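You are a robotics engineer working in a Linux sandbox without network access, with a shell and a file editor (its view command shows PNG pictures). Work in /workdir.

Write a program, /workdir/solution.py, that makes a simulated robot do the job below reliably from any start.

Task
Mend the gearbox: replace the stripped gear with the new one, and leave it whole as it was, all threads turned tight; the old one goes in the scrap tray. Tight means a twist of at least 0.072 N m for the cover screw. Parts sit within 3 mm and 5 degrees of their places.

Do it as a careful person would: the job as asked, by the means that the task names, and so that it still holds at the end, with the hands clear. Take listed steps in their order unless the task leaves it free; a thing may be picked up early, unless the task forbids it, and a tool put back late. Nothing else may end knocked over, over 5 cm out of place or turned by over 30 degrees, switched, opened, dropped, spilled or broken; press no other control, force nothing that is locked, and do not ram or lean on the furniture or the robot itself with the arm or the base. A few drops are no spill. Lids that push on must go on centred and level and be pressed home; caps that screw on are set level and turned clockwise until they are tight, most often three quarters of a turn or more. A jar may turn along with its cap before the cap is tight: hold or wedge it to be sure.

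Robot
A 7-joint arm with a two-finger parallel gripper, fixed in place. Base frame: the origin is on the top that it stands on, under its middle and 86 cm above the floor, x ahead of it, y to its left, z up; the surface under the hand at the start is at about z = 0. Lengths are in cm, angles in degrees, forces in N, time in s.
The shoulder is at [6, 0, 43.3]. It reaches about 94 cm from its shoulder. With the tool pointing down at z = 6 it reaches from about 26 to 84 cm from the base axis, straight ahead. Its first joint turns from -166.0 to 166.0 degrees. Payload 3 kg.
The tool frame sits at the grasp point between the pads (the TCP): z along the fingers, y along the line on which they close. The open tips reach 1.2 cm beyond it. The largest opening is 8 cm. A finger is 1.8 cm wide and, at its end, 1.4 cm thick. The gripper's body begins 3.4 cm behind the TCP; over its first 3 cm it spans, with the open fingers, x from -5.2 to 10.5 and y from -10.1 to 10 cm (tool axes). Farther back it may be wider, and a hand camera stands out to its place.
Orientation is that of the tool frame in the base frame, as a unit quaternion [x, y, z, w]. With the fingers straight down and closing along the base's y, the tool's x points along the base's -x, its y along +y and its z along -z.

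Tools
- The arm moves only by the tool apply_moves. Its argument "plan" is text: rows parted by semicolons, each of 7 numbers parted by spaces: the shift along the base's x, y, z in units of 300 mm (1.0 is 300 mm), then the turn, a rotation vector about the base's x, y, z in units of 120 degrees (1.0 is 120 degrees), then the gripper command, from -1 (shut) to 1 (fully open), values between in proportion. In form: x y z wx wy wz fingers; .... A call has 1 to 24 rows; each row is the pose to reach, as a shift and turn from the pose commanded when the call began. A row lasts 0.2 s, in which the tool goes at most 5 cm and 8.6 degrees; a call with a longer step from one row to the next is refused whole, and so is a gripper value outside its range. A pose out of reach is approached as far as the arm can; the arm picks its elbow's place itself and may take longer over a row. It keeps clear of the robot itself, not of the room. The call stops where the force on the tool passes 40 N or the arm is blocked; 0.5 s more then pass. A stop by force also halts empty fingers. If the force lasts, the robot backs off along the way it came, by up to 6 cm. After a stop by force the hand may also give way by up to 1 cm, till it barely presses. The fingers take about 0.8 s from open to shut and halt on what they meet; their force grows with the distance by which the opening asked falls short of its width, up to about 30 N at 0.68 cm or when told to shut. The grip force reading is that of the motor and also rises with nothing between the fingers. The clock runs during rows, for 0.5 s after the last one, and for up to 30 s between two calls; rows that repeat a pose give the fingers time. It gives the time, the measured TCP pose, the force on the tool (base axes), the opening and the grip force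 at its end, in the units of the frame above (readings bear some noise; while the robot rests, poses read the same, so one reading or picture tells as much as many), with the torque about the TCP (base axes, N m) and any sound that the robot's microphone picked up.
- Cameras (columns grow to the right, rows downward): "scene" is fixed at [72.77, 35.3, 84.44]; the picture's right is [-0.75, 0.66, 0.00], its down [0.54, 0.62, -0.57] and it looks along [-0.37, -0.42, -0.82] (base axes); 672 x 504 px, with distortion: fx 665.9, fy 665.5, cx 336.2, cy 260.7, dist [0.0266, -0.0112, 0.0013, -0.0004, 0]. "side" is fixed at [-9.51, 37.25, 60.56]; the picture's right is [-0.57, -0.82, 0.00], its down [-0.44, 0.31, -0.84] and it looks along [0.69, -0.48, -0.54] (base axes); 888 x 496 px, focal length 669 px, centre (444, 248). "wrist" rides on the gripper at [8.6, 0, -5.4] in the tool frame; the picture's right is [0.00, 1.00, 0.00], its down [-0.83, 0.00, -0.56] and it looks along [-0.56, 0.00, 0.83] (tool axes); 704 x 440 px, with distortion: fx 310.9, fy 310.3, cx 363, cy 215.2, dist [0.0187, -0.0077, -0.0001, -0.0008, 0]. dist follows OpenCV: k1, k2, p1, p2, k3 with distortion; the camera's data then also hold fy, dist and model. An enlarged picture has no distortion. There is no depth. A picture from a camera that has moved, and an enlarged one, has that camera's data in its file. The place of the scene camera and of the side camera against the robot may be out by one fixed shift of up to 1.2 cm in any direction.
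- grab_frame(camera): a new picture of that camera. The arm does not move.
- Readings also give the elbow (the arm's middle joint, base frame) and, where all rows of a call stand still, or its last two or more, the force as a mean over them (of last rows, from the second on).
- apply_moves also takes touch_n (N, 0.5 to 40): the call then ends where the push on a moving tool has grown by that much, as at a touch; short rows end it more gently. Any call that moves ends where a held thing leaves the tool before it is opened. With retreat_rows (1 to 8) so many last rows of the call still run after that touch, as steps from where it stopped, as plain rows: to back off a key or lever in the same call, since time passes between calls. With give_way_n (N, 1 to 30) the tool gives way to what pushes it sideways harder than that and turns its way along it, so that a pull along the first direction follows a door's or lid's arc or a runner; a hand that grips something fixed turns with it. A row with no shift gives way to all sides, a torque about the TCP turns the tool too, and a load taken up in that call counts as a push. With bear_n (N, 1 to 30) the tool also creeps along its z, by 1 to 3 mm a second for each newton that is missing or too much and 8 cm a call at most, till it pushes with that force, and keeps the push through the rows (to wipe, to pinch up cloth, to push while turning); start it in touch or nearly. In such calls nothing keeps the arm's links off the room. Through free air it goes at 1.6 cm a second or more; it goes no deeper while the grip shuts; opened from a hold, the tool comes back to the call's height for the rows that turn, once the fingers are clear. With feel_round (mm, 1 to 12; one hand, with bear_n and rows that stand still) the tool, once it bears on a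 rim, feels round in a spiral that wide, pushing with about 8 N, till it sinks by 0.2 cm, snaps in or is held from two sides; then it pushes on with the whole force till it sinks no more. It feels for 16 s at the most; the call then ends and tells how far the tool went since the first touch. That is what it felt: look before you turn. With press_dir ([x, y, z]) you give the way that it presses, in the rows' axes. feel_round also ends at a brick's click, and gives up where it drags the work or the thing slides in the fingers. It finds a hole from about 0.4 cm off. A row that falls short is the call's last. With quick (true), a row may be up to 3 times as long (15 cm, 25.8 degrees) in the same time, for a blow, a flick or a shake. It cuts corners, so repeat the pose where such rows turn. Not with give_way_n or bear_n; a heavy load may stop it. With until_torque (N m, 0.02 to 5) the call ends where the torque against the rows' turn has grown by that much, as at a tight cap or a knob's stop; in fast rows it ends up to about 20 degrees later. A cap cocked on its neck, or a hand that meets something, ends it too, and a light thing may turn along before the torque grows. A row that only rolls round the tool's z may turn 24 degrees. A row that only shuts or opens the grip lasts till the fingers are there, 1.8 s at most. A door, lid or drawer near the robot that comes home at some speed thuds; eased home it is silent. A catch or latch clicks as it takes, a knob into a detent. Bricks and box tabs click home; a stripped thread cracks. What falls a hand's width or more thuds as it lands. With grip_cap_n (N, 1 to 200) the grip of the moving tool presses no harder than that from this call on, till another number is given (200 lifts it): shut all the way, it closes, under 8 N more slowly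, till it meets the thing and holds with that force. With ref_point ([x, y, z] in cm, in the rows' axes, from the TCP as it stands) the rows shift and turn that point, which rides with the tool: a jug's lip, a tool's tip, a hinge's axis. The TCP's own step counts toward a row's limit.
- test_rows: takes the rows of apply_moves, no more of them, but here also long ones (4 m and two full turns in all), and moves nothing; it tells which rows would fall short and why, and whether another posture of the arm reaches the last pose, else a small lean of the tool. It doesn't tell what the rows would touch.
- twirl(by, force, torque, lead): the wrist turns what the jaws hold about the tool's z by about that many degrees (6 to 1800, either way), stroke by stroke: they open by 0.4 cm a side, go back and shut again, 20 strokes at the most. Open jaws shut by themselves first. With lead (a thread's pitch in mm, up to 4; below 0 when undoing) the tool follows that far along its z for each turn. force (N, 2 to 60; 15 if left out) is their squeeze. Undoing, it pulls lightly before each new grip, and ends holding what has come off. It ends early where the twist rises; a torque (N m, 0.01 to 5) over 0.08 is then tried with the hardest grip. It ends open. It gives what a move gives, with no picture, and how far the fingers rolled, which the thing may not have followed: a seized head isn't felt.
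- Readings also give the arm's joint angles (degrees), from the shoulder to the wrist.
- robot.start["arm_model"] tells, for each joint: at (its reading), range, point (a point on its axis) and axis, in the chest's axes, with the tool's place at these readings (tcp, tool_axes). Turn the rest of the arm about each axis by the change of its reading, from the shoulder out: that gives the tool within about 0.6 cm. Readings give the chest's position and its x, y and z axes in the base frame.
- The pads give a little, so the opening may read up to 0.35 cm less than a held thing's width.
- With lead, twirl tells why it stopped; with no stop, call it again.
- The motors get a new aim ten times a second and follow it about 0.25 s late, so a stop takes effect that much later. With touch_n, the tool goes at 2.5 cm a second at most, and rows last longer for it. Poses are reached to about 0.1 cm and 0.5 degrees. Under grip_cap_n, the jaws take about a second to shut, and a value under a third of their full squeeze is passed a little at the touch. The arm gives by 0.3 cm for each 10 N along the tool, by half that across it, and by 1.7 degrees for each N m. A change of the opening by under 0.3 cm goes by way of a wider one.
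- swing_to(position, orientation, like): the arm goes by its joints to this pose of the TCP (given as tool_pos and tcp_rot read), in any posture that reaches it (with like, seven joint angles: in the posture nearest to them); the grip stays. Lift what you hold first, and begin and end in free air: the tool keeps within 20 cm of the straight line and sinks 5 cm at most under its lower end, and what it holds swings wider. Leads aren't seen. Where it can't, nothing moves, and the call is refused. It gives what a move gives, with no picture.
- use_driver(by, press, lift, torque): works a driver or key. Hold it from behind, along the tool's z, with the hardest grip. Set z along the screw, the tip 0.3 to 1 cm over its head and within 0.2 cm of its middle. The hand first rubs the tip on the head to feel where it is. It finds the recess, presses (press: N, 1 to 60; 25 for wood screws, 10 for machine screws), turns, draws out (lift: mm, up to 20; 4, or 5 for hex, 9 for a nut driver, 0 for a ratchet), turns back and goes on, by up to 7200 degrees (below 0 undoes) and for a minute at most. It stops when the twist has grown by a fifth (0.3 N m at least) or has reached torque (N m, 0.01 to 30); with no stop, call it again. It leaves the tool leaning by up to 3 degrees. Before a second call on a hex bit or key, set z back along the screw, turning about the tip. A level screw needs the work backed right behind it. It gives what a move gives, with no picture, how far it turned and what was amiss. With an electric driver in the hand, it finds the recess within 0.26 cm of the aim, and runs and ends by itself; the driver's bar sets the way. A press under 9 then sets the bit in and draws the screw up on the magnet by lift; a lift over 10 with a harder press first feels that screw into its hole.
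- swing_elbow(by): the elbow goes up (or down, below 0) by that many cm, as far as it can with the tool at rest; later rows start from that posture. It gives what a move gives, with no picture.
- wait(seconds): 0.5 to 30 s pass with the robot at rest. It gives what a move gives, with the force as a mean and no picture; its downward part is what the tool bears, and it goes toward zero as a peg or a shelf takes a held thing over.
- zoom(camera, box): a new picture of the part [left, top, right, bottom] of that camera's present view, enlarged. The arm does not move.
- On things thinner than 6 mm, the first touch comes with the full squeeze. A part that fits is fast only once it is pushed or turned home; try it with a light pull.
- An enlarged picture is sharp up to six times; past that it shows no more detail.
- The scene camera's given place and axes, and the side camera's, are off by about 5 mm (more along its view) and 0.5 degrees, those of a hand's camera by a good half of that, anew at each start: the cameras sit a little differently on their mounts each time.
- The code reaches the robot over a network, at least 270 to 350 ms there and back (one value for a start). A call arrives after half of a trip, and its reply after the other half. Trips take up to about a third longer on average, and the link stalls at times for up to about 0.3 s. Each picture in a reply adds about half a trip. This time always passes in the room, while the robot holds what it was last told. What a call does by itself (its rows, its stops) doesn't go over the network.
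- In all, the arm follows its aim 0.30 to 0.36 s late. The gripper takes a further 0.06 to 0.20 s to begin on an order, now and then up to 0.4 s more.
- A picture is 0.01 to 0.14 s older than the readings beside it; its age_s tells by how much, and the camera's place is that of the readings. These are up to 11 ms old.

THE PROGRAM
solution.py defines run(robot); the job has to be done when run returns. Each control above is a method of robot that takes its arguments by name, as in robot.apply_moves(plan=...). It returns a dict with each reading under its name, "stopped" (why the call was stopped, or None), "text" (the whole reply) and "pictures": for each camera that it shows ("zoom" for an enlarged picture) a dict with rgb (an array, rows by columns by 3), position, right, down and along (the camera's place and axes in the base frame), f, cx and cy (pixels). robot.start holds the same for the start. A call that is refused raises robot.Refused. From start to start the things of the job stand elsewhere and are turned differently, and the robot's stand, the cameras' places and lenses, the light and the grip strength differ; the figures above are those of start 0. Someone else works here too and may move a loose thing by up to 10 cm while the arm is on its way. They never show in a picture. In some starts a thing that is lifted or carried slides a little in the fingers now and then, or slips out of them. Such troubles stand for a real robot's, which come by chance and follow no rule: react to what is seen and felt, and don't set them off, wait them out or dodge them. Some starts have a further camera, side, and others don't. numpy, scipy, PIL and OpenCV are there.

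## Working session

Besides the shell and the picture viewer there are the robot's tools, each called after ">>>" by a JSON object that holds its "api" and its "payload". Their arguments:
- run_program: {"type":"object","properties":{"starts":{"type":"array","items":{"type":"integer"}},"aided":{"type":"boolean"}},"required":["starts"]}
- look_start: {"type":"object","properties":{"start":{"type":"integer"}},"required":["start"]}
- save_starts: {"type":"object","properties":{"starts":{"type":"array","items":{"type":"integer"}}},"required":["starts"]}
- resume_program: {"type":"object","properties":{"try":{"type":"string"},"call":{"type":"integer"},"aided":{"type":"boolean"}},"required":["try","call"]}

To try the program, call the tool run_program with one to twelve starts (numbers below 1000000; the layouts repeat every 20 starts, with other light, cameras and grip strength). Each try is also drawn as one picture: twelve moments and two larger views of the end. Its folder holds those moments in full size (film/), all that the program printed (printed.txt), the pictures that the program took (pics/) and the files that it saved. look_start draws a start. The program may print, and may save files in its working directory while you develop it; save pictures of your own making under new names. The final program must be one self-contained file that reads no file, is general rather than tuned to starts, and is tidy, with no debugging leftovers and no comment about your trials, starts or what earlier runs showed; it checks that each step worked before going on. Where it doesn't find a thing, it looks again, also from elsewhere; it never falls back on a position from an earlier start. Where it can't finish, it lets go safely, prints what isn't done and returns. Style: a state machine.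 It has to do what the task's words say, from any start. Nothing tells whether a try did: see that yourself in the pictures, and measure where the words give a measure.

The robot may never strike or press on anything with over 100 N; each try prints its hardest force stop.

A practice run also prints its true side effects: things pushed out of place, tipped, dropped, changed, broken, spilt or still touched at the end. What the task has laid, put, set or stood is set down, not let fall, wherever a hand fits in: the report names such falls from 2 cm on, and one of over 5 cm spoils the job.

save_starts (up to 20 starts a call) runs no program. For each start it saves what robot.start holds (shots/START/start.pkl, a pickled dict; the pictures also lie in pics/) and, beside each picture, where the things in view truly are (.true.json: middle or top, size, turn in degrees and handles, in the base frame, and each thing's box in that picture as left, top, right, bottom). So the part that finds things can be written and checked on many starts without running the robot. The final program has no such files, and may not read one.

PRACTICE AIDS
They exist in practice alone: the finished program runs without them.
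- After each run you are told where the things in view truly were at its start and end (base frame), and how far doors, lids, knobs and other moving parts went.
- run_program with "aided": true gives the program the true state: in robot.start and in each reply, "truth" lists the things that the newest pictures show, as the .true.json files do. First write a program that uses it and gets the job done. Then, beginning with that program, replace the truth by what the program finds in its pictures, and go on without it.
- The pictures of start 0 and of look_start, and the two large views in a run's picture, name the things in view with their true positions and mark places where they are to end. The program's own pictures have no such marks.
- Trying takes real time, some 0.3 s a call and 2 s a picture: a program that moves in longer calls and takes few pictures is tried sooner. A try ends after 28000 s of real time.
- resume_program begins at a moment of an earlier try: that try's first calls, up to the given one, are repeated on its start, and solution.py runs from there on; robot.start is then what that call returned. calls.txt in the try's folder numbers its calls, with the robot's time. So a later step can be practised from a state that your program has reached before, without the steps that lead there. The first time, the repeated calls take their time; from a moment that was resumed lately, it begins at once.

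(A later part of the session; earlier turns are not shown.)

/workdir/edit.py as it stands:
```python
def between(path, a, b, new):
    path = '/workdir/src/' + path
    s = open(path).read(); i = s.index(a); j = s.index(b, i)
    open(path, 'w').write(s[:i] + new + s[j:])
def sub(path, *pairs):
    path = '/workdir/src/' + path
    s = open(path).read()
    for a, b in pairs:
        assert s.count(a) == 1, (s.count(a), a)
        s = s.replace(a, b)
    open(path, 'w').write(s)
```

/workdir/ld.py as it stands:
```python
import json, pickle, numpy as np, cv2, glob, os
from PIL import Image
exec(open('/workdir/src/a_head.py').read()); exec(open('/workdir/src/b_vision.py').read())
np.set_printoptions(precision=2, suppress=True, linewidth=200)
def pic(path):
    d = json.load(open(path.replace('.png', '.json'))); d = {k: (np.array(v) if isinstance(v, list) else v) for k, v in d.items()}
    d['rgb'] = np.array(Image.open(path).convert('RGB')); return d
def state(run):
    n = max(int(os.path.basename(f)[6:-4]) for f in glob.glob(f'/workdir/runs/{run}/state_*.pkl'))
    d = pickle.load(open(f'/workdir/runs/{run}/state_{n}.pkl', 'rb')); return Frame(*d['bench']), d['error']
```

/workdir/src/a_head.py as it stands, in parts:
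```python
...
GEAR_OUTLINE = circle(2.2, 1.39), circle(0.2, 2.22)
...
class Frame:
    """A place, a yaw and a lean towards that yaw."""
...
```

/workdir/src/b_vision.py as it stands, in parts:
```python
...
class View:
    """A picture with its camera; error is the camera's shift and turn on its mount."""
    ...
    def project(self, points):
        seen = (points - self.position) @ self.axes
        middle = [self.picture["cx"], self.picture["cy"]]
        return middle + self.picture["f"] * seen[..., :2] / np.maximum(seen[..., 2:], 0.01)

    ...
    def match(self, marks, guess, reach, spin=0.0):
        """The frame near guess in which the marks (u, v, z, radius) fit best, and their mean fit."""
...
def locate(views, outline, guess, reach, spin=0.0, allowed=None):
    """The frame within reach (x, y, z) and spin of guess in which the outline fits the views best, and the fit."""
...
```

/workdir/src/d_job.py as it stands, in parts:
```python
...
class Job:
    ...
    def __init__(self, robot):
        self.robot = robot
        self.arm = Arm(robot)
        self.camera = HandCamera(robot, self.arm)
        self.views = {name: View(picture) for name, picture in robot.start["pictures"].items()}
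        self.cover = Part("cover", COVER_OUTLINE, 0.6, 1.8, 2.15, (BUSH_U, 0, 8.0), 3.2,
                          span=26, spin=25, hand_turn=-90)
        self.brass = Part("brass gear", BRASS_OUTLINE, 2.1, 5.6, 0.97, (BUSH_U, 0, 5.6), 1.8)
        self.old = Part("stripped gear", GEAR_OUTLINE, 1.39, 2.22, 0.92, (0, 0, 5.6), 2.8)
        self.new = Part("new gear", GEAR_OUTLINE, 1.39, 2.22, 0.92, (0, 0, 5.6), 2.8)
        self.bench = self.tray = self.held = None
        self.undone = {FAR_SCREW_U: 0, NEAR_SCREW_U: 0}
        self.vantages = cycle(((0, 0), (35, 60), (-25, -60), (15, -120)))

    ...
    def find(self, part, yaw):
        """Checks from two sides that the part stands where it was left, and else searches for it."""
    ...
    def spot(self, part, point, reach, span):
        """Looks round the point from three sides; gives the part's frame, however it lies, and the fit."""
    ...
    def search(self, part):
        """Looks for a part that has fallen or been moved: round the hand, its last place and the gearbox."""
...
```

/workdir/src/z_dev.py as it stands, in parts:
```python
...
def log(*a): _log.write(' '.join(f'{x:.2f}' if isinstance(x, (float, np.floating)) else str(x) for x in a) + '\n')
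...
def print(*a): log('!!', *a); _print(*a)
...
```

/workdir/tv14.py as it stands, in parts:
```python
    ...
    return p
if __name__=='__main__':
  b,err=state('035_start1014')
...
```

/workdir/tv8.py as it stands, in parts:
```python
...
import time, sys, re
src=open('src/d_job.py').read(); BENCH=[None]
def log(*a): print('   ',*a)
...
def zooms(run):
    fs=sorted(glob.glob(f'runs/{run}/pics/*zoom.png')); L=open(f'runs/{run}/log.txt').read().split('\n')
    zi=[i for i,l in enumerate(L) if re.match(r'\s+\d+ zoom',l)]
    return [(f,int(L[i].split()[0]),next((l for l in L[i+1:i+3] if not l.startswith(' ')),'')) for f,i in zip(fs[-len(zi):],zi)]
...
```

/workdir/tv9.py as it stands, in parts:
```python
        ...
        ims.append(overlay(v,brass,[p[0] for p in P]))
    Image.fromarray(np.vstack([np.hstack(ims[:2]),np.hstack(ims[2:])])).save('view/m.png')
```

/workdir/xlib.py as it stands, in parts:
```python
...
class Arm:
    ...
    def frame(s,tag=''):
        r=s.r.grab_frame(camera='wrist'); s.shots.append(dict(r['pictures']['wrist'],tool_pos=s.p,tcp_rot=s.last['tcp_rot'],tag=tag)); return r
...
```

```bash
cd /workdir && for s in 435 2049 2030 2057 2087 2090; do echo "--- $s"; cat runs/042_start$s/log.txt | cut -c1-150; done
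```

```text
--- 435
start [  9. -49. 103. 114.  54.  65.  88.] lean 48 [-20.   4.  63.] 
  1 8.9 swing  [-64.1   48.11  51.67] y173 j7 -0 el69 F [-0.6, 0.3, 0.6] T 0.00 w 8.01 0.00  
  2 11.4 swing  [-45.3   39.35  99.16] y175 j7 0 el112 F [-0.7, -0.6, 0.8] T -0.01 w 8.01 0.10  
  3 14.1 swing  [-30.58  -5.56 120.23] y-171 j7 -0 el180 F [-1.3, 0.7, 0.7] T -0.03 w 8.01 0.10  
  4 17.5 swing  [  5.57  13.88 127.58] y-88 j7 -1 el177 F [0.7, -0.2, 0.2] T 0.02 w 8.01 0.10  
  5 19.9 swing  [ 4.57 52.52 85.52] y91 j7 0 el1 F [0.6, 0.5, -0.3] T 0.02 w 8.01 0.00  
  6 22.3 swing  [ 4.9  40.46 36.69] y91 j7 -1 el1 F [0.4, 0.0, -0.4] T -0.02 w 8.01 0.00  
face [ 88. -20.   3. 150.   1.  50.  -1.] lean 1 [ 6. -3. 76.] 
  7 25.3 apply  [ 4.22 65.92 32.08] y90 j7 2 el-1 F [0.5, -0.1, -0.3] T 0.00 w 8.01 0.10  
move [ 89.  26.   3. 100.  -1.  55.   2.] lean -1 [ 6. 21. 68.] 
  8 27.6 swing  [ 4.18 66.03 23.99] y90 j7 -16 el22 F [-0.5, 0.4, -0.9] T -0.02 w 8.01 0.10  
posture [124.  39. -36. 100.  29.  50. -16.] lean 22 [-4. 24. 64.] 
--- 2049
start [ 36. -38.  91. 127.  45.  61. 102.] lean 40 [-15.  -5.  68.] 
  1 9.5 swing  [-75.88  13.81  63.05] y-159 j7 22 el14 F [-0.3, 0.2, 0.4] T -0.01 w 7.99 0.00  
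  2 13.9 swing  [-54.     8.79 103.44] y-156 j7 -0 el118 F [-0.2, -0.2, 0.2] T 0.02 w 7.99 0.00  
  3 16.3 swing  [-23.81 -21.93 120.27] y-143 j7 -0 el-180 F [-0.2, 0.3, 0.3] T 0.02 w 7.99 0.00  
  4 19.1 swing  [  5.75  13.85 127.55] y-89 j7 -1 el179 F [0.9, -0.6, 0.9] T 0.04 w 7.99 0.00  
  5 21.5 swing  [ 5.13 52.46 85.58] y91 j7 -0 el1 F [-0.4, -0.1, -0.1] T -0.01 w 7.99 0.10  
  6 23.9 swing  [ 5.36 40.46 36.74] y91 j7 -1 el1 F [0.4, -0.6, 0.5] T -0.02 w 7.99 0.10  
face [ 87. -20.   4. 150.   2.  50.  -1.] lean 1 [ 5. -3. 76.] 
  7 26.9 apply  [ 4.91 66.13 32.01] y90 j7 1 el-1 F [0.7, -0.4, 0.1] T -0.01 w 7.99 0.10  
move [89. 26.  3. 99. -1. 55.  1.] lean -1 [ 6. 21. 68.] 
  8 29.1 swing  [ 4.89 66.04 23.98] y90 j7 -16 el22 F [0.6, -0.7, -0.1] T 0.01 w 7.99 0.00  
posture [123.  39. -36. 100.  29.  50. -16.] lean 22 [-4. 24. 64.] 
--- 2030
start [ 45. -46.  66. 139.  44.  70.  85.] lean 46 [-14.  -9.  68.] 
  1 9.2 swing  [-67.36   3.43  86.9 ] y-150 j7 19 el53 F [0.4, -0.5, 0.2] T -0.02 w 7.99 0.00  
  2 12.4 swing  [-45.42  -5.78 111.14] y-144 j7 -0 el133 F [0.4, -0.1, -0.5] T 0.01 w 7.99 0.10  
  3 14.5 swing  [-20.02 -26.3  120.21] y-135 j7 -0 el180 F [0.2, -1.0, -0.5] T 0.00 w 7.99 0.00  
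  4 16.9 swing  [  5.79  13.91 127.56] y-89 j7 -1 el179 F [0.6, 0.6, 0.2] T 0.02 w 7.99 0.10  
  5 19.4 swing  [ 5.18 52.55 85.53] y91 j7 -0 el1 F [0.8, -1.1, -1.0] T 0.02 w 7.99 0.00  
  6 21.8 swing  [ 5.37 40.45 36.72] y91 j7 -1 el1 F [0.5, -0.2, -0.3] T 0.01 w 7.99 0.10  
face [ 89. -20.   2. 150.   1.  50.  -1.] lean 1 [ 6. -3. 76.] 
  7 24.8 apply  [ 4.88 65.95 31.91] y90 j7 2 el-1 F [0.3, 0.6, -0.4] T 0.00 w 7.99 0.20  
move [ 88.  26.   3. 100.  -2.  55.   2.] lean -1 [ 6. 21. 68.] 
  8 27.1 swing  [ 4.89 66.   23.96] y90 j7 -17 el22 F [0.3, 0.1, 0.7] T 0.01 w 7.99 0.00  
posture [123.  39. -37. 100.  30.  50. -17.] lean 22 [-4. 23. 63.] 
--- 2057
start [ 20. -46.  98. 109.  49.  71. 102.] lean 47 [-19.  -1.  65.] 
  1 8.8 swing  [-71.14  34.48  55.93] y-175 j7 12 el48 F [0.3, -0.1, 0.4] T -0.05 w 8.00 0.10  
  2 11.9 swing  [-50.98  27.16 100.83] y-173 j7 0 el115 F [0.1, 0.3, -0.2] T 0.03 w 8.00 0.10  
  3 14.4 swing  [-28.69 -12.79 120.29] y-160 j7 -0 el180 F [-0.4, -0.9, -0.1] T -0.01 w 8.00 0.10  
  4 17.5 swing  [  5.77  13.82 127.54] y-89 j7 -1 el179 F [0.4, -0.1, 0.5] T 0.00 w 8.00 0.10  
  5 19.9 swing  [ 5.09 52.54 85.56] y91 j7 -0 el1 F [0.3, 0.5, -0.4] T -0.02 w 8.00 0.10  
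  6 22.3 swing  [ 5.32 40.47 36.76] y91 j7 -2 el2 F [-0.2, 0.1, 0.8] T 0.02 w 8.00 0.10  
face [ 87. -20.   4. 150.   2.  50.  -2.] lean 2 [ 5. -3. 76.] 
  7 25.2 apply  [ 4.94 65.38 32.06] y90 j7 2 el-1 F [0.3, 0.2, -0.3] T -0.02 w 8.00 0.00  
move [ 88.  25.   3. 101.  -2.  54.   2.] lean -1 [ 6. 21. 69.] 
  8 27.4 swing  [ 4.87 65.26 24.  ] y90 j7 -17 el22 F [-0.8, -0.4, -0.1] T 0.01 w 8.00 0.00  
posture [124.  38. -37. 102.  29.  50. -17.] lean 22 [-3. 23. 64.] 
--- 2087
start [  63.   51.   80.  113.  -55.   68. -195.] lean -51 [10. 26. 62.] 
  1 11.1 swing  [ 5.   40.5  36.71] y91 j7 -1 el1 F [-0.5, -0.2, -1.1] T -0.03 w 8.02 0.10  
face [ 88. -20.   3. 150.   1.  50.  -1.] lean 1 [ 6. -3. 76.] 
  2 14.1 apply  [ 4.38 65.92 31.97] y93 j7 -0 el-1 F [-0.6, 0.3, -0.7] T 0.00 w 8.02 0.10  
move [ 89.  26.   2. 100.  -2.  55.  -0.] lean -1 [ 6. 21. 68.] 
  3 16.4 swing  [ 4.33 65.98 23.99] y93 j7 -19 el22 F [-0.8, -0.6, 0.3] T -0.02 w 8.02 0.10  
posture [123.  39. -36. 100.  29.  51. -19.] lean 22 [-4. 24. 64.] 
--- 2090
start [  37.   57.  103.  137.  -58.   74. -187.] lean -59 [21. 22. 62.] 
  1 10.9 swing  [ 5.33 40.46 36.73] y91 j7 -1 el1 F [-0.1, 0.2, 0.5] T -0.03 w 8.01 0.10  
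face [ 89. -20.   2. 150.   1.  50.  -1.] lean 1 [ 6. -3. 76.] 
  2 13.9 apply  [ 4.62 66.79 31.95] y90 j7 2 el-1 F [-0.4, -0.2, 0.1] T 0.01 w 8.01 0.00  
move [89. 27.  3. 97. -2. 56.  2.] lean -1 [ 6. 22. 67.] 
  3 16.2 swing  [ 4.9  66.65 24.03] y90 j7 -16 el22 F [1.1, -0.3, 0.8] T 0.00 w 8.01 0.00  
posture [122.  40. -36.  99.  29.  51. -16.] lean 22 [-3. 24. 63.] 
```

```bash
cd /workdir && python3 - <<'EOF'
from edit import *
sub('d_job.py',('((0, 0), (35, 60), (-25, -60), (15, -120))','((0, 0), (20, 60), (-25, -60), (10, -120))'))
EOF
for r in 037_start1003 037_start1005 037_start1007 037_start1012; do echo "--- $r"; grep -nE "^(hub|spot|seen|find|==|!!)|truth.*new gear" runs/$r/log.txt | sed -E 's/(black gea|brass out|gearbox c|stripped |scrap tra)[^;]*;?//g' | cut -c1-120 | head -50; done
```

```text
--- 037_start1003
1:== find the 
13:== drop 0 call 10
15:     truth  new gear [19.   4.6  1.5] y-0 t0;   cover scr [7.3 0.1 8.2] y-0 t0; cover scr [-7.3  0.1  8.2] y-0 t0;  
18:find new gear 0.75 [0. 0. 0.] 0.00
27:     truth new gear [19.   4.5  1.5] y-0 t1
29:     truth new gear [19.   4.6  4.8] y-0 t1
31:     truth new gear [19.   4.6 12.8] y-0 t1
33:     truth new gear [18.2  3.6 12.9] y-29 t1
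35:     truth new gear [18.1  3.6 12.9] y-29 t6
37:     truth new gear [17.9  3.7 12.9] y-29 t12
39:     truth new gear [17.7  3.7 13. ] y-29 t18
41:     truth new gear [17.7  3.7 13. ] y-30 t20
43:     truth new gear [23.9 13.9  1.1] y-46 t0
50:find new gear 0.20 [-0.85 -0.35  0.  ] 0.00
53:find new gear 0.25 [-0.29  0.33  0.  ] 0.00
60:hub 0.22
61:spot [23.92 13.9   1.06] 4.05 -130.51 0.49
69:hub 0.43
70:spot [23.91 13.87  1.23] 179.17 -42.50 0.63
71:seen [23.89 13.88  1.23] 180 0.63
80:     truth new gear [23.9 14.  12.7] y-46 t0
82:     truth new gear [13.  13.1 12.6] y-46 t0; 
84:     truth new gear [12.9 13.   6.1] y-46 t0
86:     truth new gear [13.  13.   1.1] y-46 t0
92:find new gear 0.72 [-0.05 -0.05  0.  ] 0.00
102:     truth new gear [13.  13.   4.4] y-46 t0
104:     truth new gear [12.9 13.  12.9] y-46 t0
106:     truth new gear [19.   4.6 12.9] y-46 t0
108:     truth new gear [19.   4.6  5. ] y-46 t0
111:     truth new gear [19.   4.5  1.5] y-46 t0
116:== back on its peg 0
117:== drop 1 call 84
120:find new gear 0.75 [-0.   -0.02  0.  ] 0.00
129:     truth new gear [19.   4.6  1.5] y-46 t0
131:     truth new gear [19.   4.5  4.8] y-46 t0
133:     truth new gear [19.   4.5 12.9] y-46 t0
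135:     truth new gear [13.5  4.3 12.8] y-65 t0
137:     truth new gear [13.4  4.3 12.9] y-65 t6
139:     truth new gear [13.2  4.4 12.9] y-66 t12
141:     truth new gear [13.1  4.4 13. ] y-67 t18
143:     truth new gear [13.   4.4 13. ] y-67 t20
145:     truth new gear [ 8.6 10.8  1.1] y103 t179
147:     truth new gear [ 8.6 10.8  1.1] y103 t180
153:find new gear 0.20 [-0.85 -0.37  0.  ] 0.00
156:find new gear 0.24 [-0.29  0.33  0.  ] 0.00
163:hub 0.19
164:spot [ 8.55 10.77  1.05] 2.85 -21.61 0.44
172:hub 0.54
173:spot [ 8.59 10.78  1.26] 179.04 -17.10 0.64
174:seen [ 8.57 10.78  1.26] 180 0.64
--- 037_start1005
1:== find the 
13:== drop 0 call 10
15:     truth  new gear [19.   4.5  1.5] y0 t0;   cover scr [7.3 0.  8.2] y0 t0; cover scr [-7.3 -0.   8.2] y0 t0;  
18:find new gear 0.75 [-0.03 -0.    0.  ] 0.00
28:     truth new gear [19.   4.4  4.8] y0 t0
30:     truth new gear [19.   4.4 12.9] y0 t0
32:     truth new gear [18.1  4.2 12.9] y-20 t0
34:     truth new gear [17.9  4.1 12.9] y-21 t6
36:     truth new gear [17.8  4.2 12.9] y-21 t12
38:     truth new gear [17.6  4.2 12.9] y-21 t18
40:     truth new gear [17.6  4.2 13. ] y-22 t20
42:     truth new gear [21.9  9.1  1.1] y12 t178
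44:     truth new gear [21.9  9.   1.1] y12 t180
50:find new gear 0.19 [-0.82 -0.38  0.  ] 0.00
53:find new gear 0.26 [-0.33  0.35  0.  ] 0.00
60:hub 0.42
61:spot [21.91  9.09  1.26] 177.38 25.76 0.63
69:hub 0.53
70:spot [21.9   9.1   1.26] 178.94 3.54 0.66
71:seen [21.88  9.1   1.26] 180 0.66
79:     truth new gear [21.8  9.   1.1] y12 t180
81:     truth new gear [22.   9.  12.5] y12 t180
83:     truth new gear [12.9 12.9 12.6] y12 t180
85:     truth new gear [12.9 13.1  6.1] y12 t180
87:     truth new gear [12.9 13.1  1.1] y12 t179
89:     truth new gear [12.9 13.1  1.1] y12 t180
94:find new gear 0.72 [-0.    0.17  0.  ] 0.00
103:     truth new gear [12.9 13.1  1.1] y13 t180
105:     truth new gear [12.9 13.1  4.4] y13 t180
107:     truth new gear [12.8 13.2 12.8] y13 t180
109:     truth new gear [18.9  4.4 13.1] y13 t180
111:     truth new gear [19.   4.5  4.9] y13 t180
114:     truth new gear [18.9  4.4  4.9] y13 t180
116:     truth new gear [19.   4.4  1.5] y13 t180
121:== back on its peg 0
122:== drop 1 call 85
125:find new gear 0.75 [-0.05 -0.02  0.  ] 0.00
135:     truth new gear [19.   4.4  4.8] y13 t180
137:     truth new gear [19.1  4.4 12.8] y13 t180
139:     truth new gear [12.9  3.1 12.9] y10 t180
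141:     truth new gear [12.9  3.1  1.1] y10 t180
144:find new gear 0.16 [-0.84 -0.38  0.  ] 0.00
147:find new gear 0.26 [-0.33  0.33  0.  ] 0.00
154:hub 0.45
155:spot [12.89  3.16  1.21] 178.65 -170.55 0.65
163:hub 0.53
164:spot [12.94  3.15  1.24] 178.88 -3.78 0.65
165:seen [12.91  3.15  1.24] 180 0.65
171:!! Trouble: something is in the way.
181:hub 0.45
--- 037_start1007
1:== find the 
13:== drop 0 call 10
15:     truth  new gear [19.1  4.5  1.5] y0 t0;   cover scr [7.4 0.  8.2] y0 t0; cover scr [-7.2  0.   8.2] y0 t0; 
18:find new gear 0.74 [-0.02  0.02  0.  ] 0.00
27:     truth new gear [19.1  4.4  1.5] y0 t0
29:     truth new gear [19.1  4.5  1.5] y0 t0
31:     truth new gear [19.1  4.5  4.9] y-1 t0
33:     truth new gear [19.1  4.5 12.8] y-1 t0
35:     truth new gear [18.5  3.8 12.8] y-3 t0; 
37:     truth new gear [18.4  3.8 12.8] y-3 t6
39:     truth new gear [18.2  3.6 12.9] y-3 t12
41:     truth new gear [18.   3.7 12.9] y-3 t16
43:     truth new gear [17.9  3.6 12.9] y-4 t16
44:!! Trouble: a lean of the hand was stopped (out of reach).
46:     truth new gear [17.7  3.6 12.9] y-3 t17
48:     truth new gear [17.9  3.7 12.9] y-3 t11
50:     truth new gear [18.1  3.7 12.9] y-3 t5
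52:     truth new gear [18.2  3.8 12.9] y-3 t1
54:     truth new gear [12.9 13.1 12.9] y-1 t1
56:     truth new gear [12.9 13.   2.3] y-1 t1
58:     truth new gear [13.  13.   2.3] y-1 t1
60:     truth new gear [13.1 13.   2.3] y-1 t1
62:     truth new gear [13.1 13.   1.1] y-1 t1
64:     truth new gear [13.1 12.9  1.1] y-1 t0
69:!! The gearbox is mended.
--- 037_start1012
1:== find the 
13:== drop 0 call 10
15:     truth  new gear [19.   4.5  1.5] y0 t0;   cover scr [7.3 0.  8.2] y0 t0; cover scr [-7.3 -0.   8.2] y0 t0;  
18:find new gear 0.76 [-0.    0.02  0.  ] 0.00
28:     truth new gear [19.   4.4  1.5] y-1 t1
30:     truth new gear [18.9  4.4  4.8] y-1 t1
32:     truth new gear [19.   4.4 12.8] y-1 t1
34:     truth new gear [18.5  5.3 12.8] y-15 t1
36:     truth new gear [18.3  5.3 12.8] y-15 t6
38:     truth new gear [18.1  5.3 12.9] y-16 t12
40:     truth new gear [17.9  5.4 12.9] y-16 t18
42:     truth new gear [17.8  5.3 13.1] y-17 t24
44:     truth new gear [17.6  5.4 13.1] y-17 t30
46:     truth new gear [17.5  5.4 13.1] y-17 t31
47:!! Trouble: a lean of the hand was stopped (out of reach).
49:     truth new gear [17.5  5.4 13.1] y-17 t30
51:     truth new gear [17.6  5.4 13. ] y-16 t24
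53:     truth new gear [17.8  5.4 13. ] y-16 t18
55:     truth new gear [18.1  5.4 12.9] y-16 t12
57:     truth new gear [18.2  5.4 12.9] y-16 t6
59:     truth new gear [18.4  5.4 12.9] y-16 t1
61:     truth new gear [12.9 13.  12.9] y-1 t1
63:     truth new gear [13.  13.   2.2] y-1 t1
66:     truth new gear [13.  13.   1.1] y-2 t0
72:!! The gearbox is mended.
```

```bash
cd /workdir && cat > tv17.py <<'EOF'
from ld import *
import re,sys
def cases(run):
    """(pics, truth centre, tilt) for each close spot() and each find() of the new gear"""
    L=open(f'runs/{run}/log.txt').read().split('\n'); b,err=state(run); zs=[]; tr=None; out=[]
    for l in L:
        m=re.match(r'\s+(\d+) zoom',l)
        if m: zs.append(int(m[1]))
        m=re.search(r'new gear \[([^\]]*)\] y(-?\d+) t(\d+)',l)
        if m: tr=(np.array(m[1].split(),float),int(m[3]))
        if l.startswith('seen'): out.append(('spot',zs[-3:],tr))
        if l.startswith('find new gear') and float(l.split()[3])>0.45: out.append(('find',zs[-1:],tr))
    return b,err,out
if __name__=='__main__':
    tiles=[]
    for run in ('037_start1003','037_start1005'):
        b,err,out=cases(run)
        for kind,zs,(c,t) in out:
            print(run,kind,zs,c,t)
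            for z in zs[:2]:
                v=View(pic(f'runs/{run}/pics/{z:03d}_zoom.png'),err); x,y=v.project(b(*c[:2],c[2]+0.5)).astype(int)
                im=cv2.copyMakeBorder(v.picture['rgb'],200,200,200,200,0)[y+100:y+300,x+100:x+300].copy(); im=cv2.resize(im,(260,260))
                cv2.putText(im,f'{run[-4:]} {z} t{t}',(3,15),0,.5,(0,255,0)); tiles.append(im)
    tiles=tiles[:24]; tiles+=[tiles[0]*0]*(-len(tiles)%6)
    Image.fromarray(np.vstack([np.hstack(tiles[i:i+6]) for i in range(0,len(tiles),6)])).save('view/m.png')
EOF
python3 tv17.py
```

```text
Traceback (most recent call last):
  File "/workdir/tv17.py", line 17, in <module>
    b,err,out=cases(run)
              ~~~~~^^^^^
  File "/workdir/tv17.py", line 5, in cases
    L=open(f'runs/{run}/log.txt').read().split('\n'); b,err=state(run); zs=[]; tr=None; out=[]
                                                            ~~~~~^^^^^
  File "/workdir/ld.py", line 10, in state
    d = pickle.load(open(f'/workdir/runs/{run}/state_{n}.pkl', 'rb')); return Frame(*d['bench']), d['error']
                                                                              ~~~~~^^^^^^^^^^^^^
TypeError: ld.Frame() argument after * must be an iterable, not NoneType
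```

View /workdir/view/m.png

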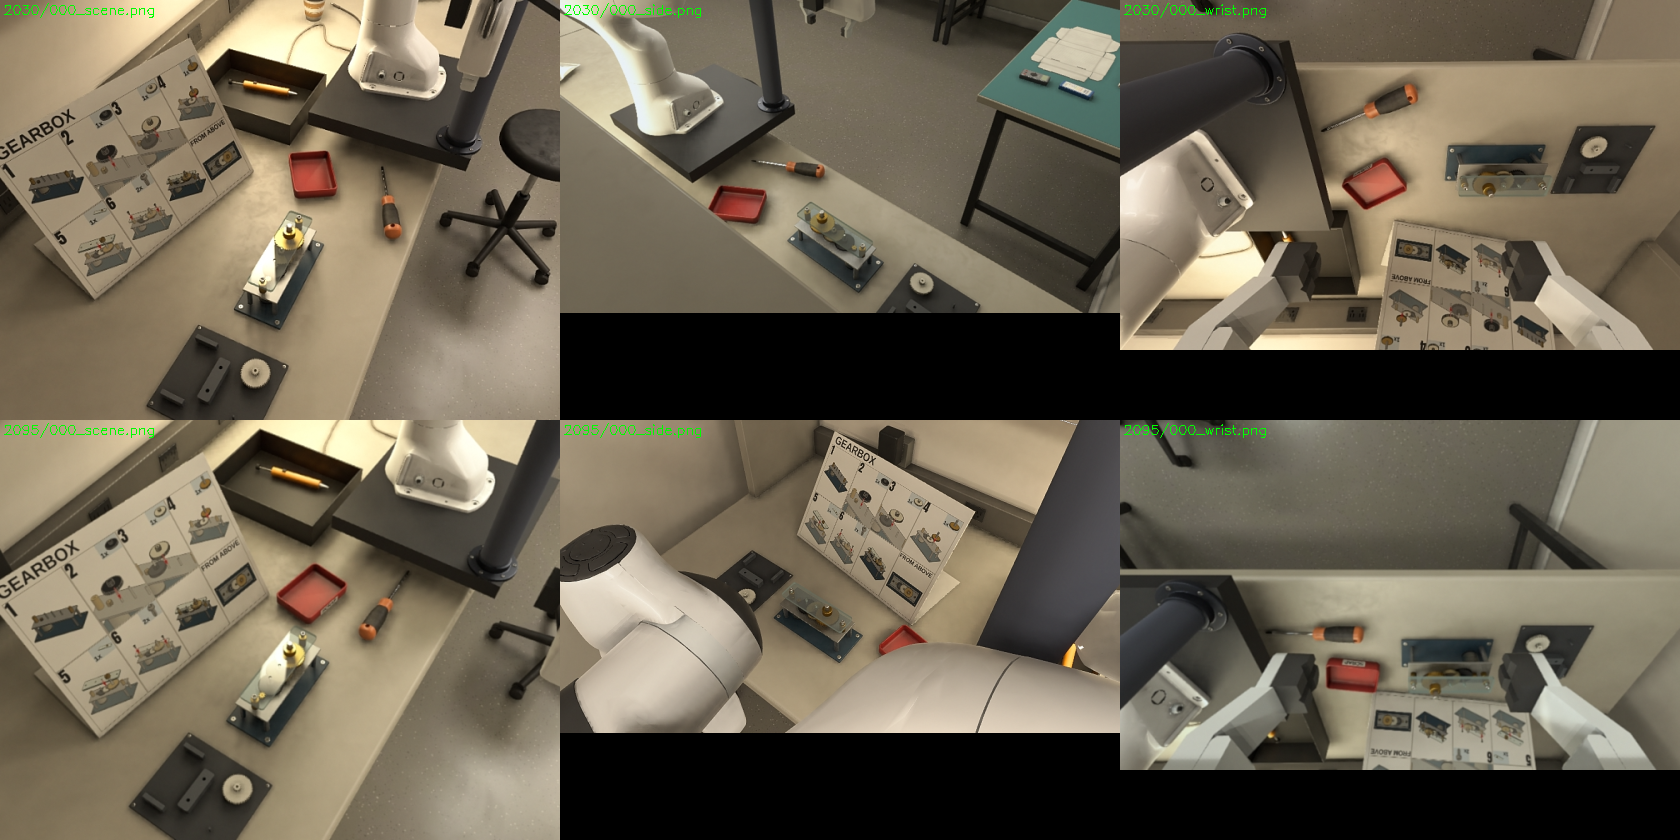

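```bash
cd /workdir && grep -m1 ^bench runs/037_start1003/log.txt; cat >> ld.py <<'EOF'
def state(run):
    import re
    l = next(l for l in open(f'/workdir/runs/{run}/log.txt') if l.startswith('bench'))
    n = [float(x) for x in re.findall(r'-?\d+\.\d*(?:e-?\d+)?', l)]
    return Frame(np.array(n[:3]), n[3]), np.array(n[-6:])
EOF
python3 tv17.py
```

```text
bench Frame(origin=array([45.87, -4.97,  0.  ]), yaw=np.float64(0.031071114105332375), lean=0.0) [-0.03 -0.12  0.28  0.13  0.06  0.31]
037_start1003 find [13] [19.   4.6  1.5] 0
037_start1003 spot [46, 48, 50] [23.9 13.9  1.1] 0Traceback (most recent call last):
  File "/workdir/tv17.py", line 22, in <module>
    im=cv2.copyMakeBorder(v.picture['rgb'],200,200,200,200,0)[y+100:y+300,x+100:x+300].copy(); im=cv2.resize(im,(260,260))
                                                                                                  ~~~~~~~~~~^^^^^^^^^^^^^^
cv2.error: OpenCV(4.12.0) /io/opencv/modules/imgproc/src/resize.cpp:4208: error: (-215:Assertion failed) !ssize.empty() in function 'resize'
```

```bash
cd /workdir && ls runs/037_start1003/pics | grep png | head -30 | tr '\n' ' '; sed -n 54,72p runs/037_start1003/log.txt | cut -c1-110; cat runs/037_start1003/pics/046_zoom.json | tr -d ' \n'
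```

```text
000_scene.png 000_side.png 000_wrist.png 008_zoom.png 011_zoom.png 013_zoom.png 017_zoom.png 046_zoom.png 048_zoom.png 051_zoom.png 053_zoom.png 056_zoom.png 060_zoom.png 063_zoom.png 065_zoom.png 085_zoom.png 110_zoom.png 135_zoom.png 137_zoom.png 140_zoom.png 142_zoom.png 144_zoom.png 148_zoom.png 150_zoom.png 152_zoom.png 209_zoom.png 212_zoom.png 216_zoom.png 218_zoom.png 220_zoom.png   38 75.7 apply  [18.99  4.51 14.48] y-100 j7 62 el45 F [0.5, -0.2, -0.6] T -0.01 w 2.21 0.00  
  39 zoom {'camera': 'wrist'}
  40 80.2 apply  [19.02  4.48 14.54] y-0 j7 -33 el32 F [-0.4, 0.2, 0.7] T 0.00 w 2.21 0.10  
  41 zoom {'camera': 'wrist'}
  42 84.6 apply  [19.03  4.47 14.51] y100 j7 -123 el19 F [-0.3, 0.7, -0.5] T -0.02 w 2.21 0.00  
  43 zoom {'camera': 'wrist'}
hub 0.22
spot [23.92 13.9   1.06] 4.05 -130.51 0.49
  44 96.9 apply  [23.31 12.83 14.52] y-78 j7 52 el44 F [0.3, 0.7, 0.5] T -0.01 w 2.21 0.00  
  45 98.7 apply  [23.82 13.9  14.5 ] y-100 j7 74 el47 F [-0.7, -0.1, 0.3] T 0.00 w 2.21 0.00  
  46 zoom {'camera': 'wrist'}
  47 103.1 apply  [23.86 13.87 14.54] y-0 j7 -21 el34 F [-0.4, 0.8, 0.0] T 0.02 w 2.21 0.00  
  48 zoom {'camera': 'wrist'}
  49 107.5 apply  [23.96 13.83 14.51] y100 j7 -112 el20 F [0.1, -0.1, 0.2] T 0.02 w 2.21 0.10  
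  50 zoom {'camera': 'wrist'}
hub 0.43
spot [23.91 13.87  1.23] 179.17 -42.50 0.63
seen [23.89 13.88  1.23] 180 0.63
pose [23.89 13.88  2.34] 90.00 [11.03 18.45]
{"position":[56.35,-1.94,20.0],"right":[-0.1709,0.9853,0.002],"down":[0.8142,0.1401,0.5633],"along":[0.5547,0.0978,-0.8263],"f":1172.6,"cx":353.4,"cy":408.0,"age_s":0.033}
```

```bash
cd /workdir && sed -i "s|zs=\[\]; tr=None|zs=[]; files=sorted(int(os.path.basename(f).split('_')[0]) for f in glob.glob(f'runs/{run}/pics/*zoom.png')); tr=None|; s|zs.append(int(m\[1\]))|zs.append(files[len(zs)])|" tv17.py && python3 tv17.py
```

```text
037_start1003 find [17] [19.   4.6  1.5] 0
037_start1003 spot [60, 63, 65] [23.9 13.9  1.1] 0
037_start1003 find [85] [13.  13.   1.1] 0
037_start1003 find [110] [19.   4.5  1.5] 0
037_start1003 spot [148, 150, 152] [ 8.6 10.8  1.1] 180
037_start1003 spot [224, 226, 228] [  9.3  31.6 -84.9] 0
037_start1003 spot [239, 242, 244] [  9.3  31.6 -84.9] 0
037_start1003 spot [266, 268, 270] [  9.3  31.6 -84.9] 0
037_start1003 spot [281, 283, 285] [  9.3  31.6 -84.9] 0
037_start1003 spot [296, 298, 301] [  9.3  31.6 -84.9] 0
037_start1003 spot [312, 314, 316] [  9.3  31.6 -84.9] 0
037_start1003 spot [327, 329, 331] [  9.3  31.6 -84.9] 0Traceback (most recent call last):
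  File "/workdir/tv17.py", line 22, in <module>
    im=cv2.copyMakeBorder(v.picture['rgb'],200,200,200,200,0)[y+100:y+300,x+100:x+300].copy(); im=cv2.resize(im,(260,260))
                                                                                                  ~~~~~~~~~~^^^^^^^^^^^^^^
cv2.error: OpenCV(4.12.0) /io/opencv/modules/imgproc/src/resize.cpp:4208: error: (-215:Assertion failed) !ssize.empty() in function 'resize'
```

```bash
cd /workdir && sed -i "s|    return b,err,out|    return b,err,[o for o in out if o[2][0][2]>0 and (o[0]=='find' or gap(b.local(View(pic(f'runs/{run}/pics/{o[1][1]:03d}_zoom.png')).position)+[8.6,0,0],o[2][0])<3)]|" tv17.py && python3 tv17.py
```

```text
037_start1003 find [17] [19.   4.6  1.5] 0
037_start1003 spot [60, 63, 65] [23.9 13.9  1.1] 0
037_start1003 find [85] [13.  13.   1.1] 0
037_start1003 find [110] [19.   4.5  1.5] 0
037_start1003 spot [148, 150, 152] [ 8.6 10.8  1.1] 180
037_start1005 find [17] [19.   4.5  1.5] 0
037_start1005 spot [59, 62, 64] [21.9  9.   1.1] 180
037_start1005 find [85] [12.9 13.1  1.1] 180
037_start1005 find [110] [19.   4.4  1.5] 180
037_start1005 spot [139, 141, 143] [12.9  3.1  1.1] 180
037_start1005 spot [163, 165, 167] [12.9  3.1  1.1] 180
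037_start1005 spot [187, 189, 191] [12.9  3.1  1.1] 180
037_start1005 spot [210, 212, 215] [12.9  3.1  1.1] 180
037_start1005 spot [237, 239, 241] [12.9  3.1  1.1] 180
```

View /workdir/view/m.png

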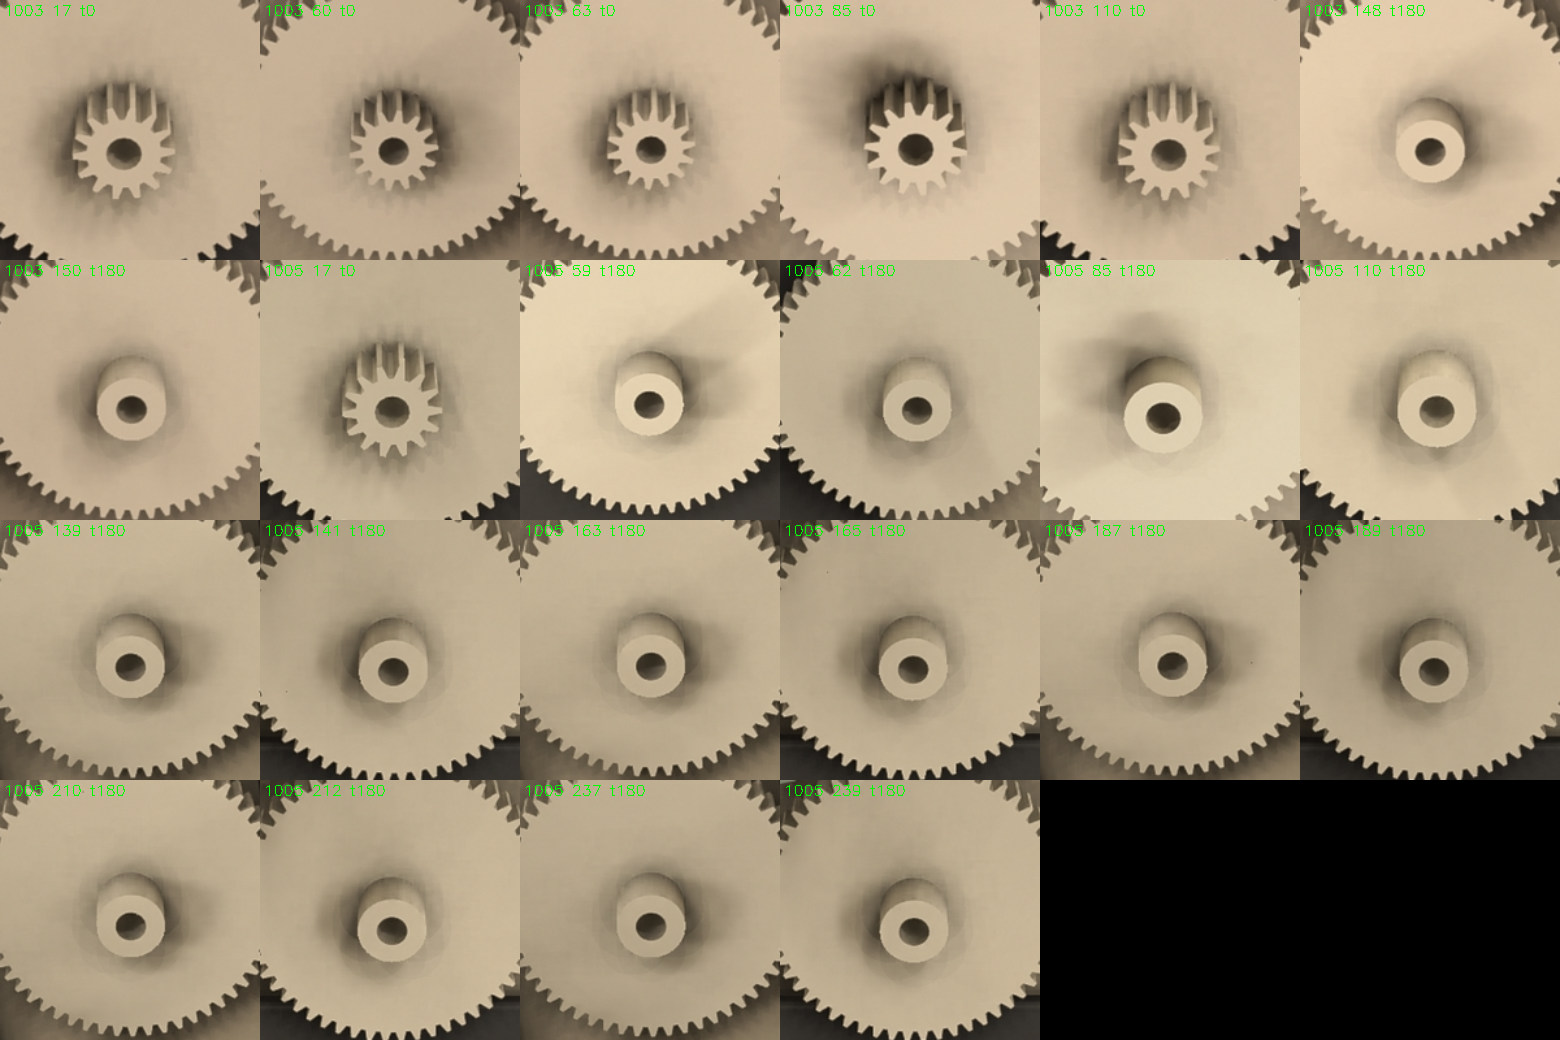

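```bash
cd /workdir && cat > tv18.py <<'EOF'
from tv17 import *
def ripple(view,frame,r,z=2.22):
    ring=np.array([frame(r*np.cos(a),r*np.sin(a),z) for a in np.arange(96)*np.pi/48])
    shade=map_coordinates(view.colour.mean(-1),view.project(ring).T[::-1],order=1)
    return abs(np.fft.rfft(shade))/48
for run in ['037_start1003','037_start1005','037_start1007','037_start1012']+[f'035_start{k}' for k in (1004,1007,1008,1012,1013,1014,1015,1016,1017,1019,1022)]:
    try: b,err,out=cases(run)
    except Exception as e: print(run,e); continue
    for kind,zs,(c,t) in out[:5]:
        for z in zs:
            v=View(pic(f'runs/{run}/pics/{z:03d}_zoom.png'),err)
            seen,fit=locate([v],GEAR_OUTLINE,Frame(b(*c[:2],c[2]-1.11),0),(.4,.4,0))
            S=[ripple(v,seen,r) for r in (.5,.55,.6)]
            print(run[-4:],z,t,round(fit,2),[int(s[8:].argmax()+8) for s in S],np.array([s[14]*100 for s in S]),np.array([np.linalg.norm(s[12:17])*100 for s in S]))
EOF
python3 tv18.py
```

```text
1003 17 0 0.75 [14, 14, 14] [22.05 26.68 23.41] [25.98 29.51 24.93]
1003 60 0 0.72 [14, 14, 14] [25.66 30.66 27.63] [30.55 34.65 31.08]
1003 63 0 0.72 [14, 14, 14] [25.84 28.57 25.22] [29.38 30.76 26.87]
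1003 65 0 0.72 [14, 14, 14] [35.31 37.98 32.43] [40.42 44.8  40.51]
1003 85 0 0.72 [14, 14, 14] [36.52 37.5  30.13] [40.32 43.53 37.47]
1003 110 0 0.75 [14, 14, 14] [17.43 24.61 22.47] [26.19 29.73 25.21]
1003 148 180 0.72 [20, 8, 8] [0.39 0.59 0.32] [0.89 1.79 1.21]
1003 150 180 0.72 [11, 13, 9] [0.52 1.03 0.5 ] [1.24 2.71 0.97]
1003 152 180 0.72 [13, 8, 8] [0.41 0.36 0.25] [1.3  1.01 0.97]
1005 17 0 0.75 [14, 14, 14] [21.3  24.14 21.57] [27.72 27.32 23.03]
1005 59 180 0.75 [13, 13, 9] [1.71 0.82 0.36] [3.31 3.24 1.19]
1005 62 180 0.73 [10, 10, 9] [0.21 0.31 0.34] [1.25 1.74 0.9 ]
1005 64 180 0.73 [8, 8, 16] [0.73 0.59 0.03] [1.14 1.23 1.27]
1005 85 180 0.72 [32, 8, 13] [0.42 0.13 0.22] [1.08 1.21 1.16]
1005 110 180 0.75 [8, 13, 8] [0.75 0.48 0.44] [1.83 2.01 1.32]
1005 139 180 0.74 [8, 10, 9] [0.23 0.26 0.56] [0.79 3.37 1.16]
1005 141 180 0.74 [13, 10, 9] [1.01 1.74 0.65] [2.32 3.26 1.61]
1005 143 180 0.73 [13, 9, 8] [0.13 0.32 0.08] [1.33 0.88 1.13]
1007 17 0 0.74 [13, 14, 14] [10.25 23.45 22.74] [21.59 30.25 26.54]
1012 17 0 0.76 [14, 14, 14] [20.58 26.36 23.04] [26.41 30.08 24.54]
1004 291 0 0.76 [14, 14, 14] [26.49 27.61 23.45] [30.51 29.46 24.49]
1007 283 0 0.75 [14, 14, 14] [24.35 28.19 24.85] [29.81 31.41 27.16]
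1008 282 0 0.77 [14, 14, 14] [19.1  26.26 22.88] [28.65 31.5  24.93]
1012 281 0 0.76 [14, 14, 14] [24.98 26.46 23.47] [29.51 28.5  24.16]
1013 289 0 0.75 [14, 14, 14] [22.11 25.94 22.67] [26.26 28.72 24.09]
1014 275 0 0.76 [14, 14, 14] [25.32 26.26 22.44] [29.41 29.38 24.02]
1015 277 0 0.75 [14, 14, 14] [24.4  25.65 22.25] [28.56 28.43 23.39]
1016 274 0 0.75 [14, 14, 14] [17.03 24.09 21.48] [25.69 28.92 23.41]
1017 300 0 0.76 [13, 14, 14] [15.39 22.89 21.33] [26.59 29.4  24.43]
1019 273 0 0.75 [14, 14, 14] [18.69 24.33 22.5 ] [25.77 28.41 23.98]
1022 288 0 0.76 [14, 14, 14] [19.36 26.75 23.23] [24.98 30.02 24.9 ]
```

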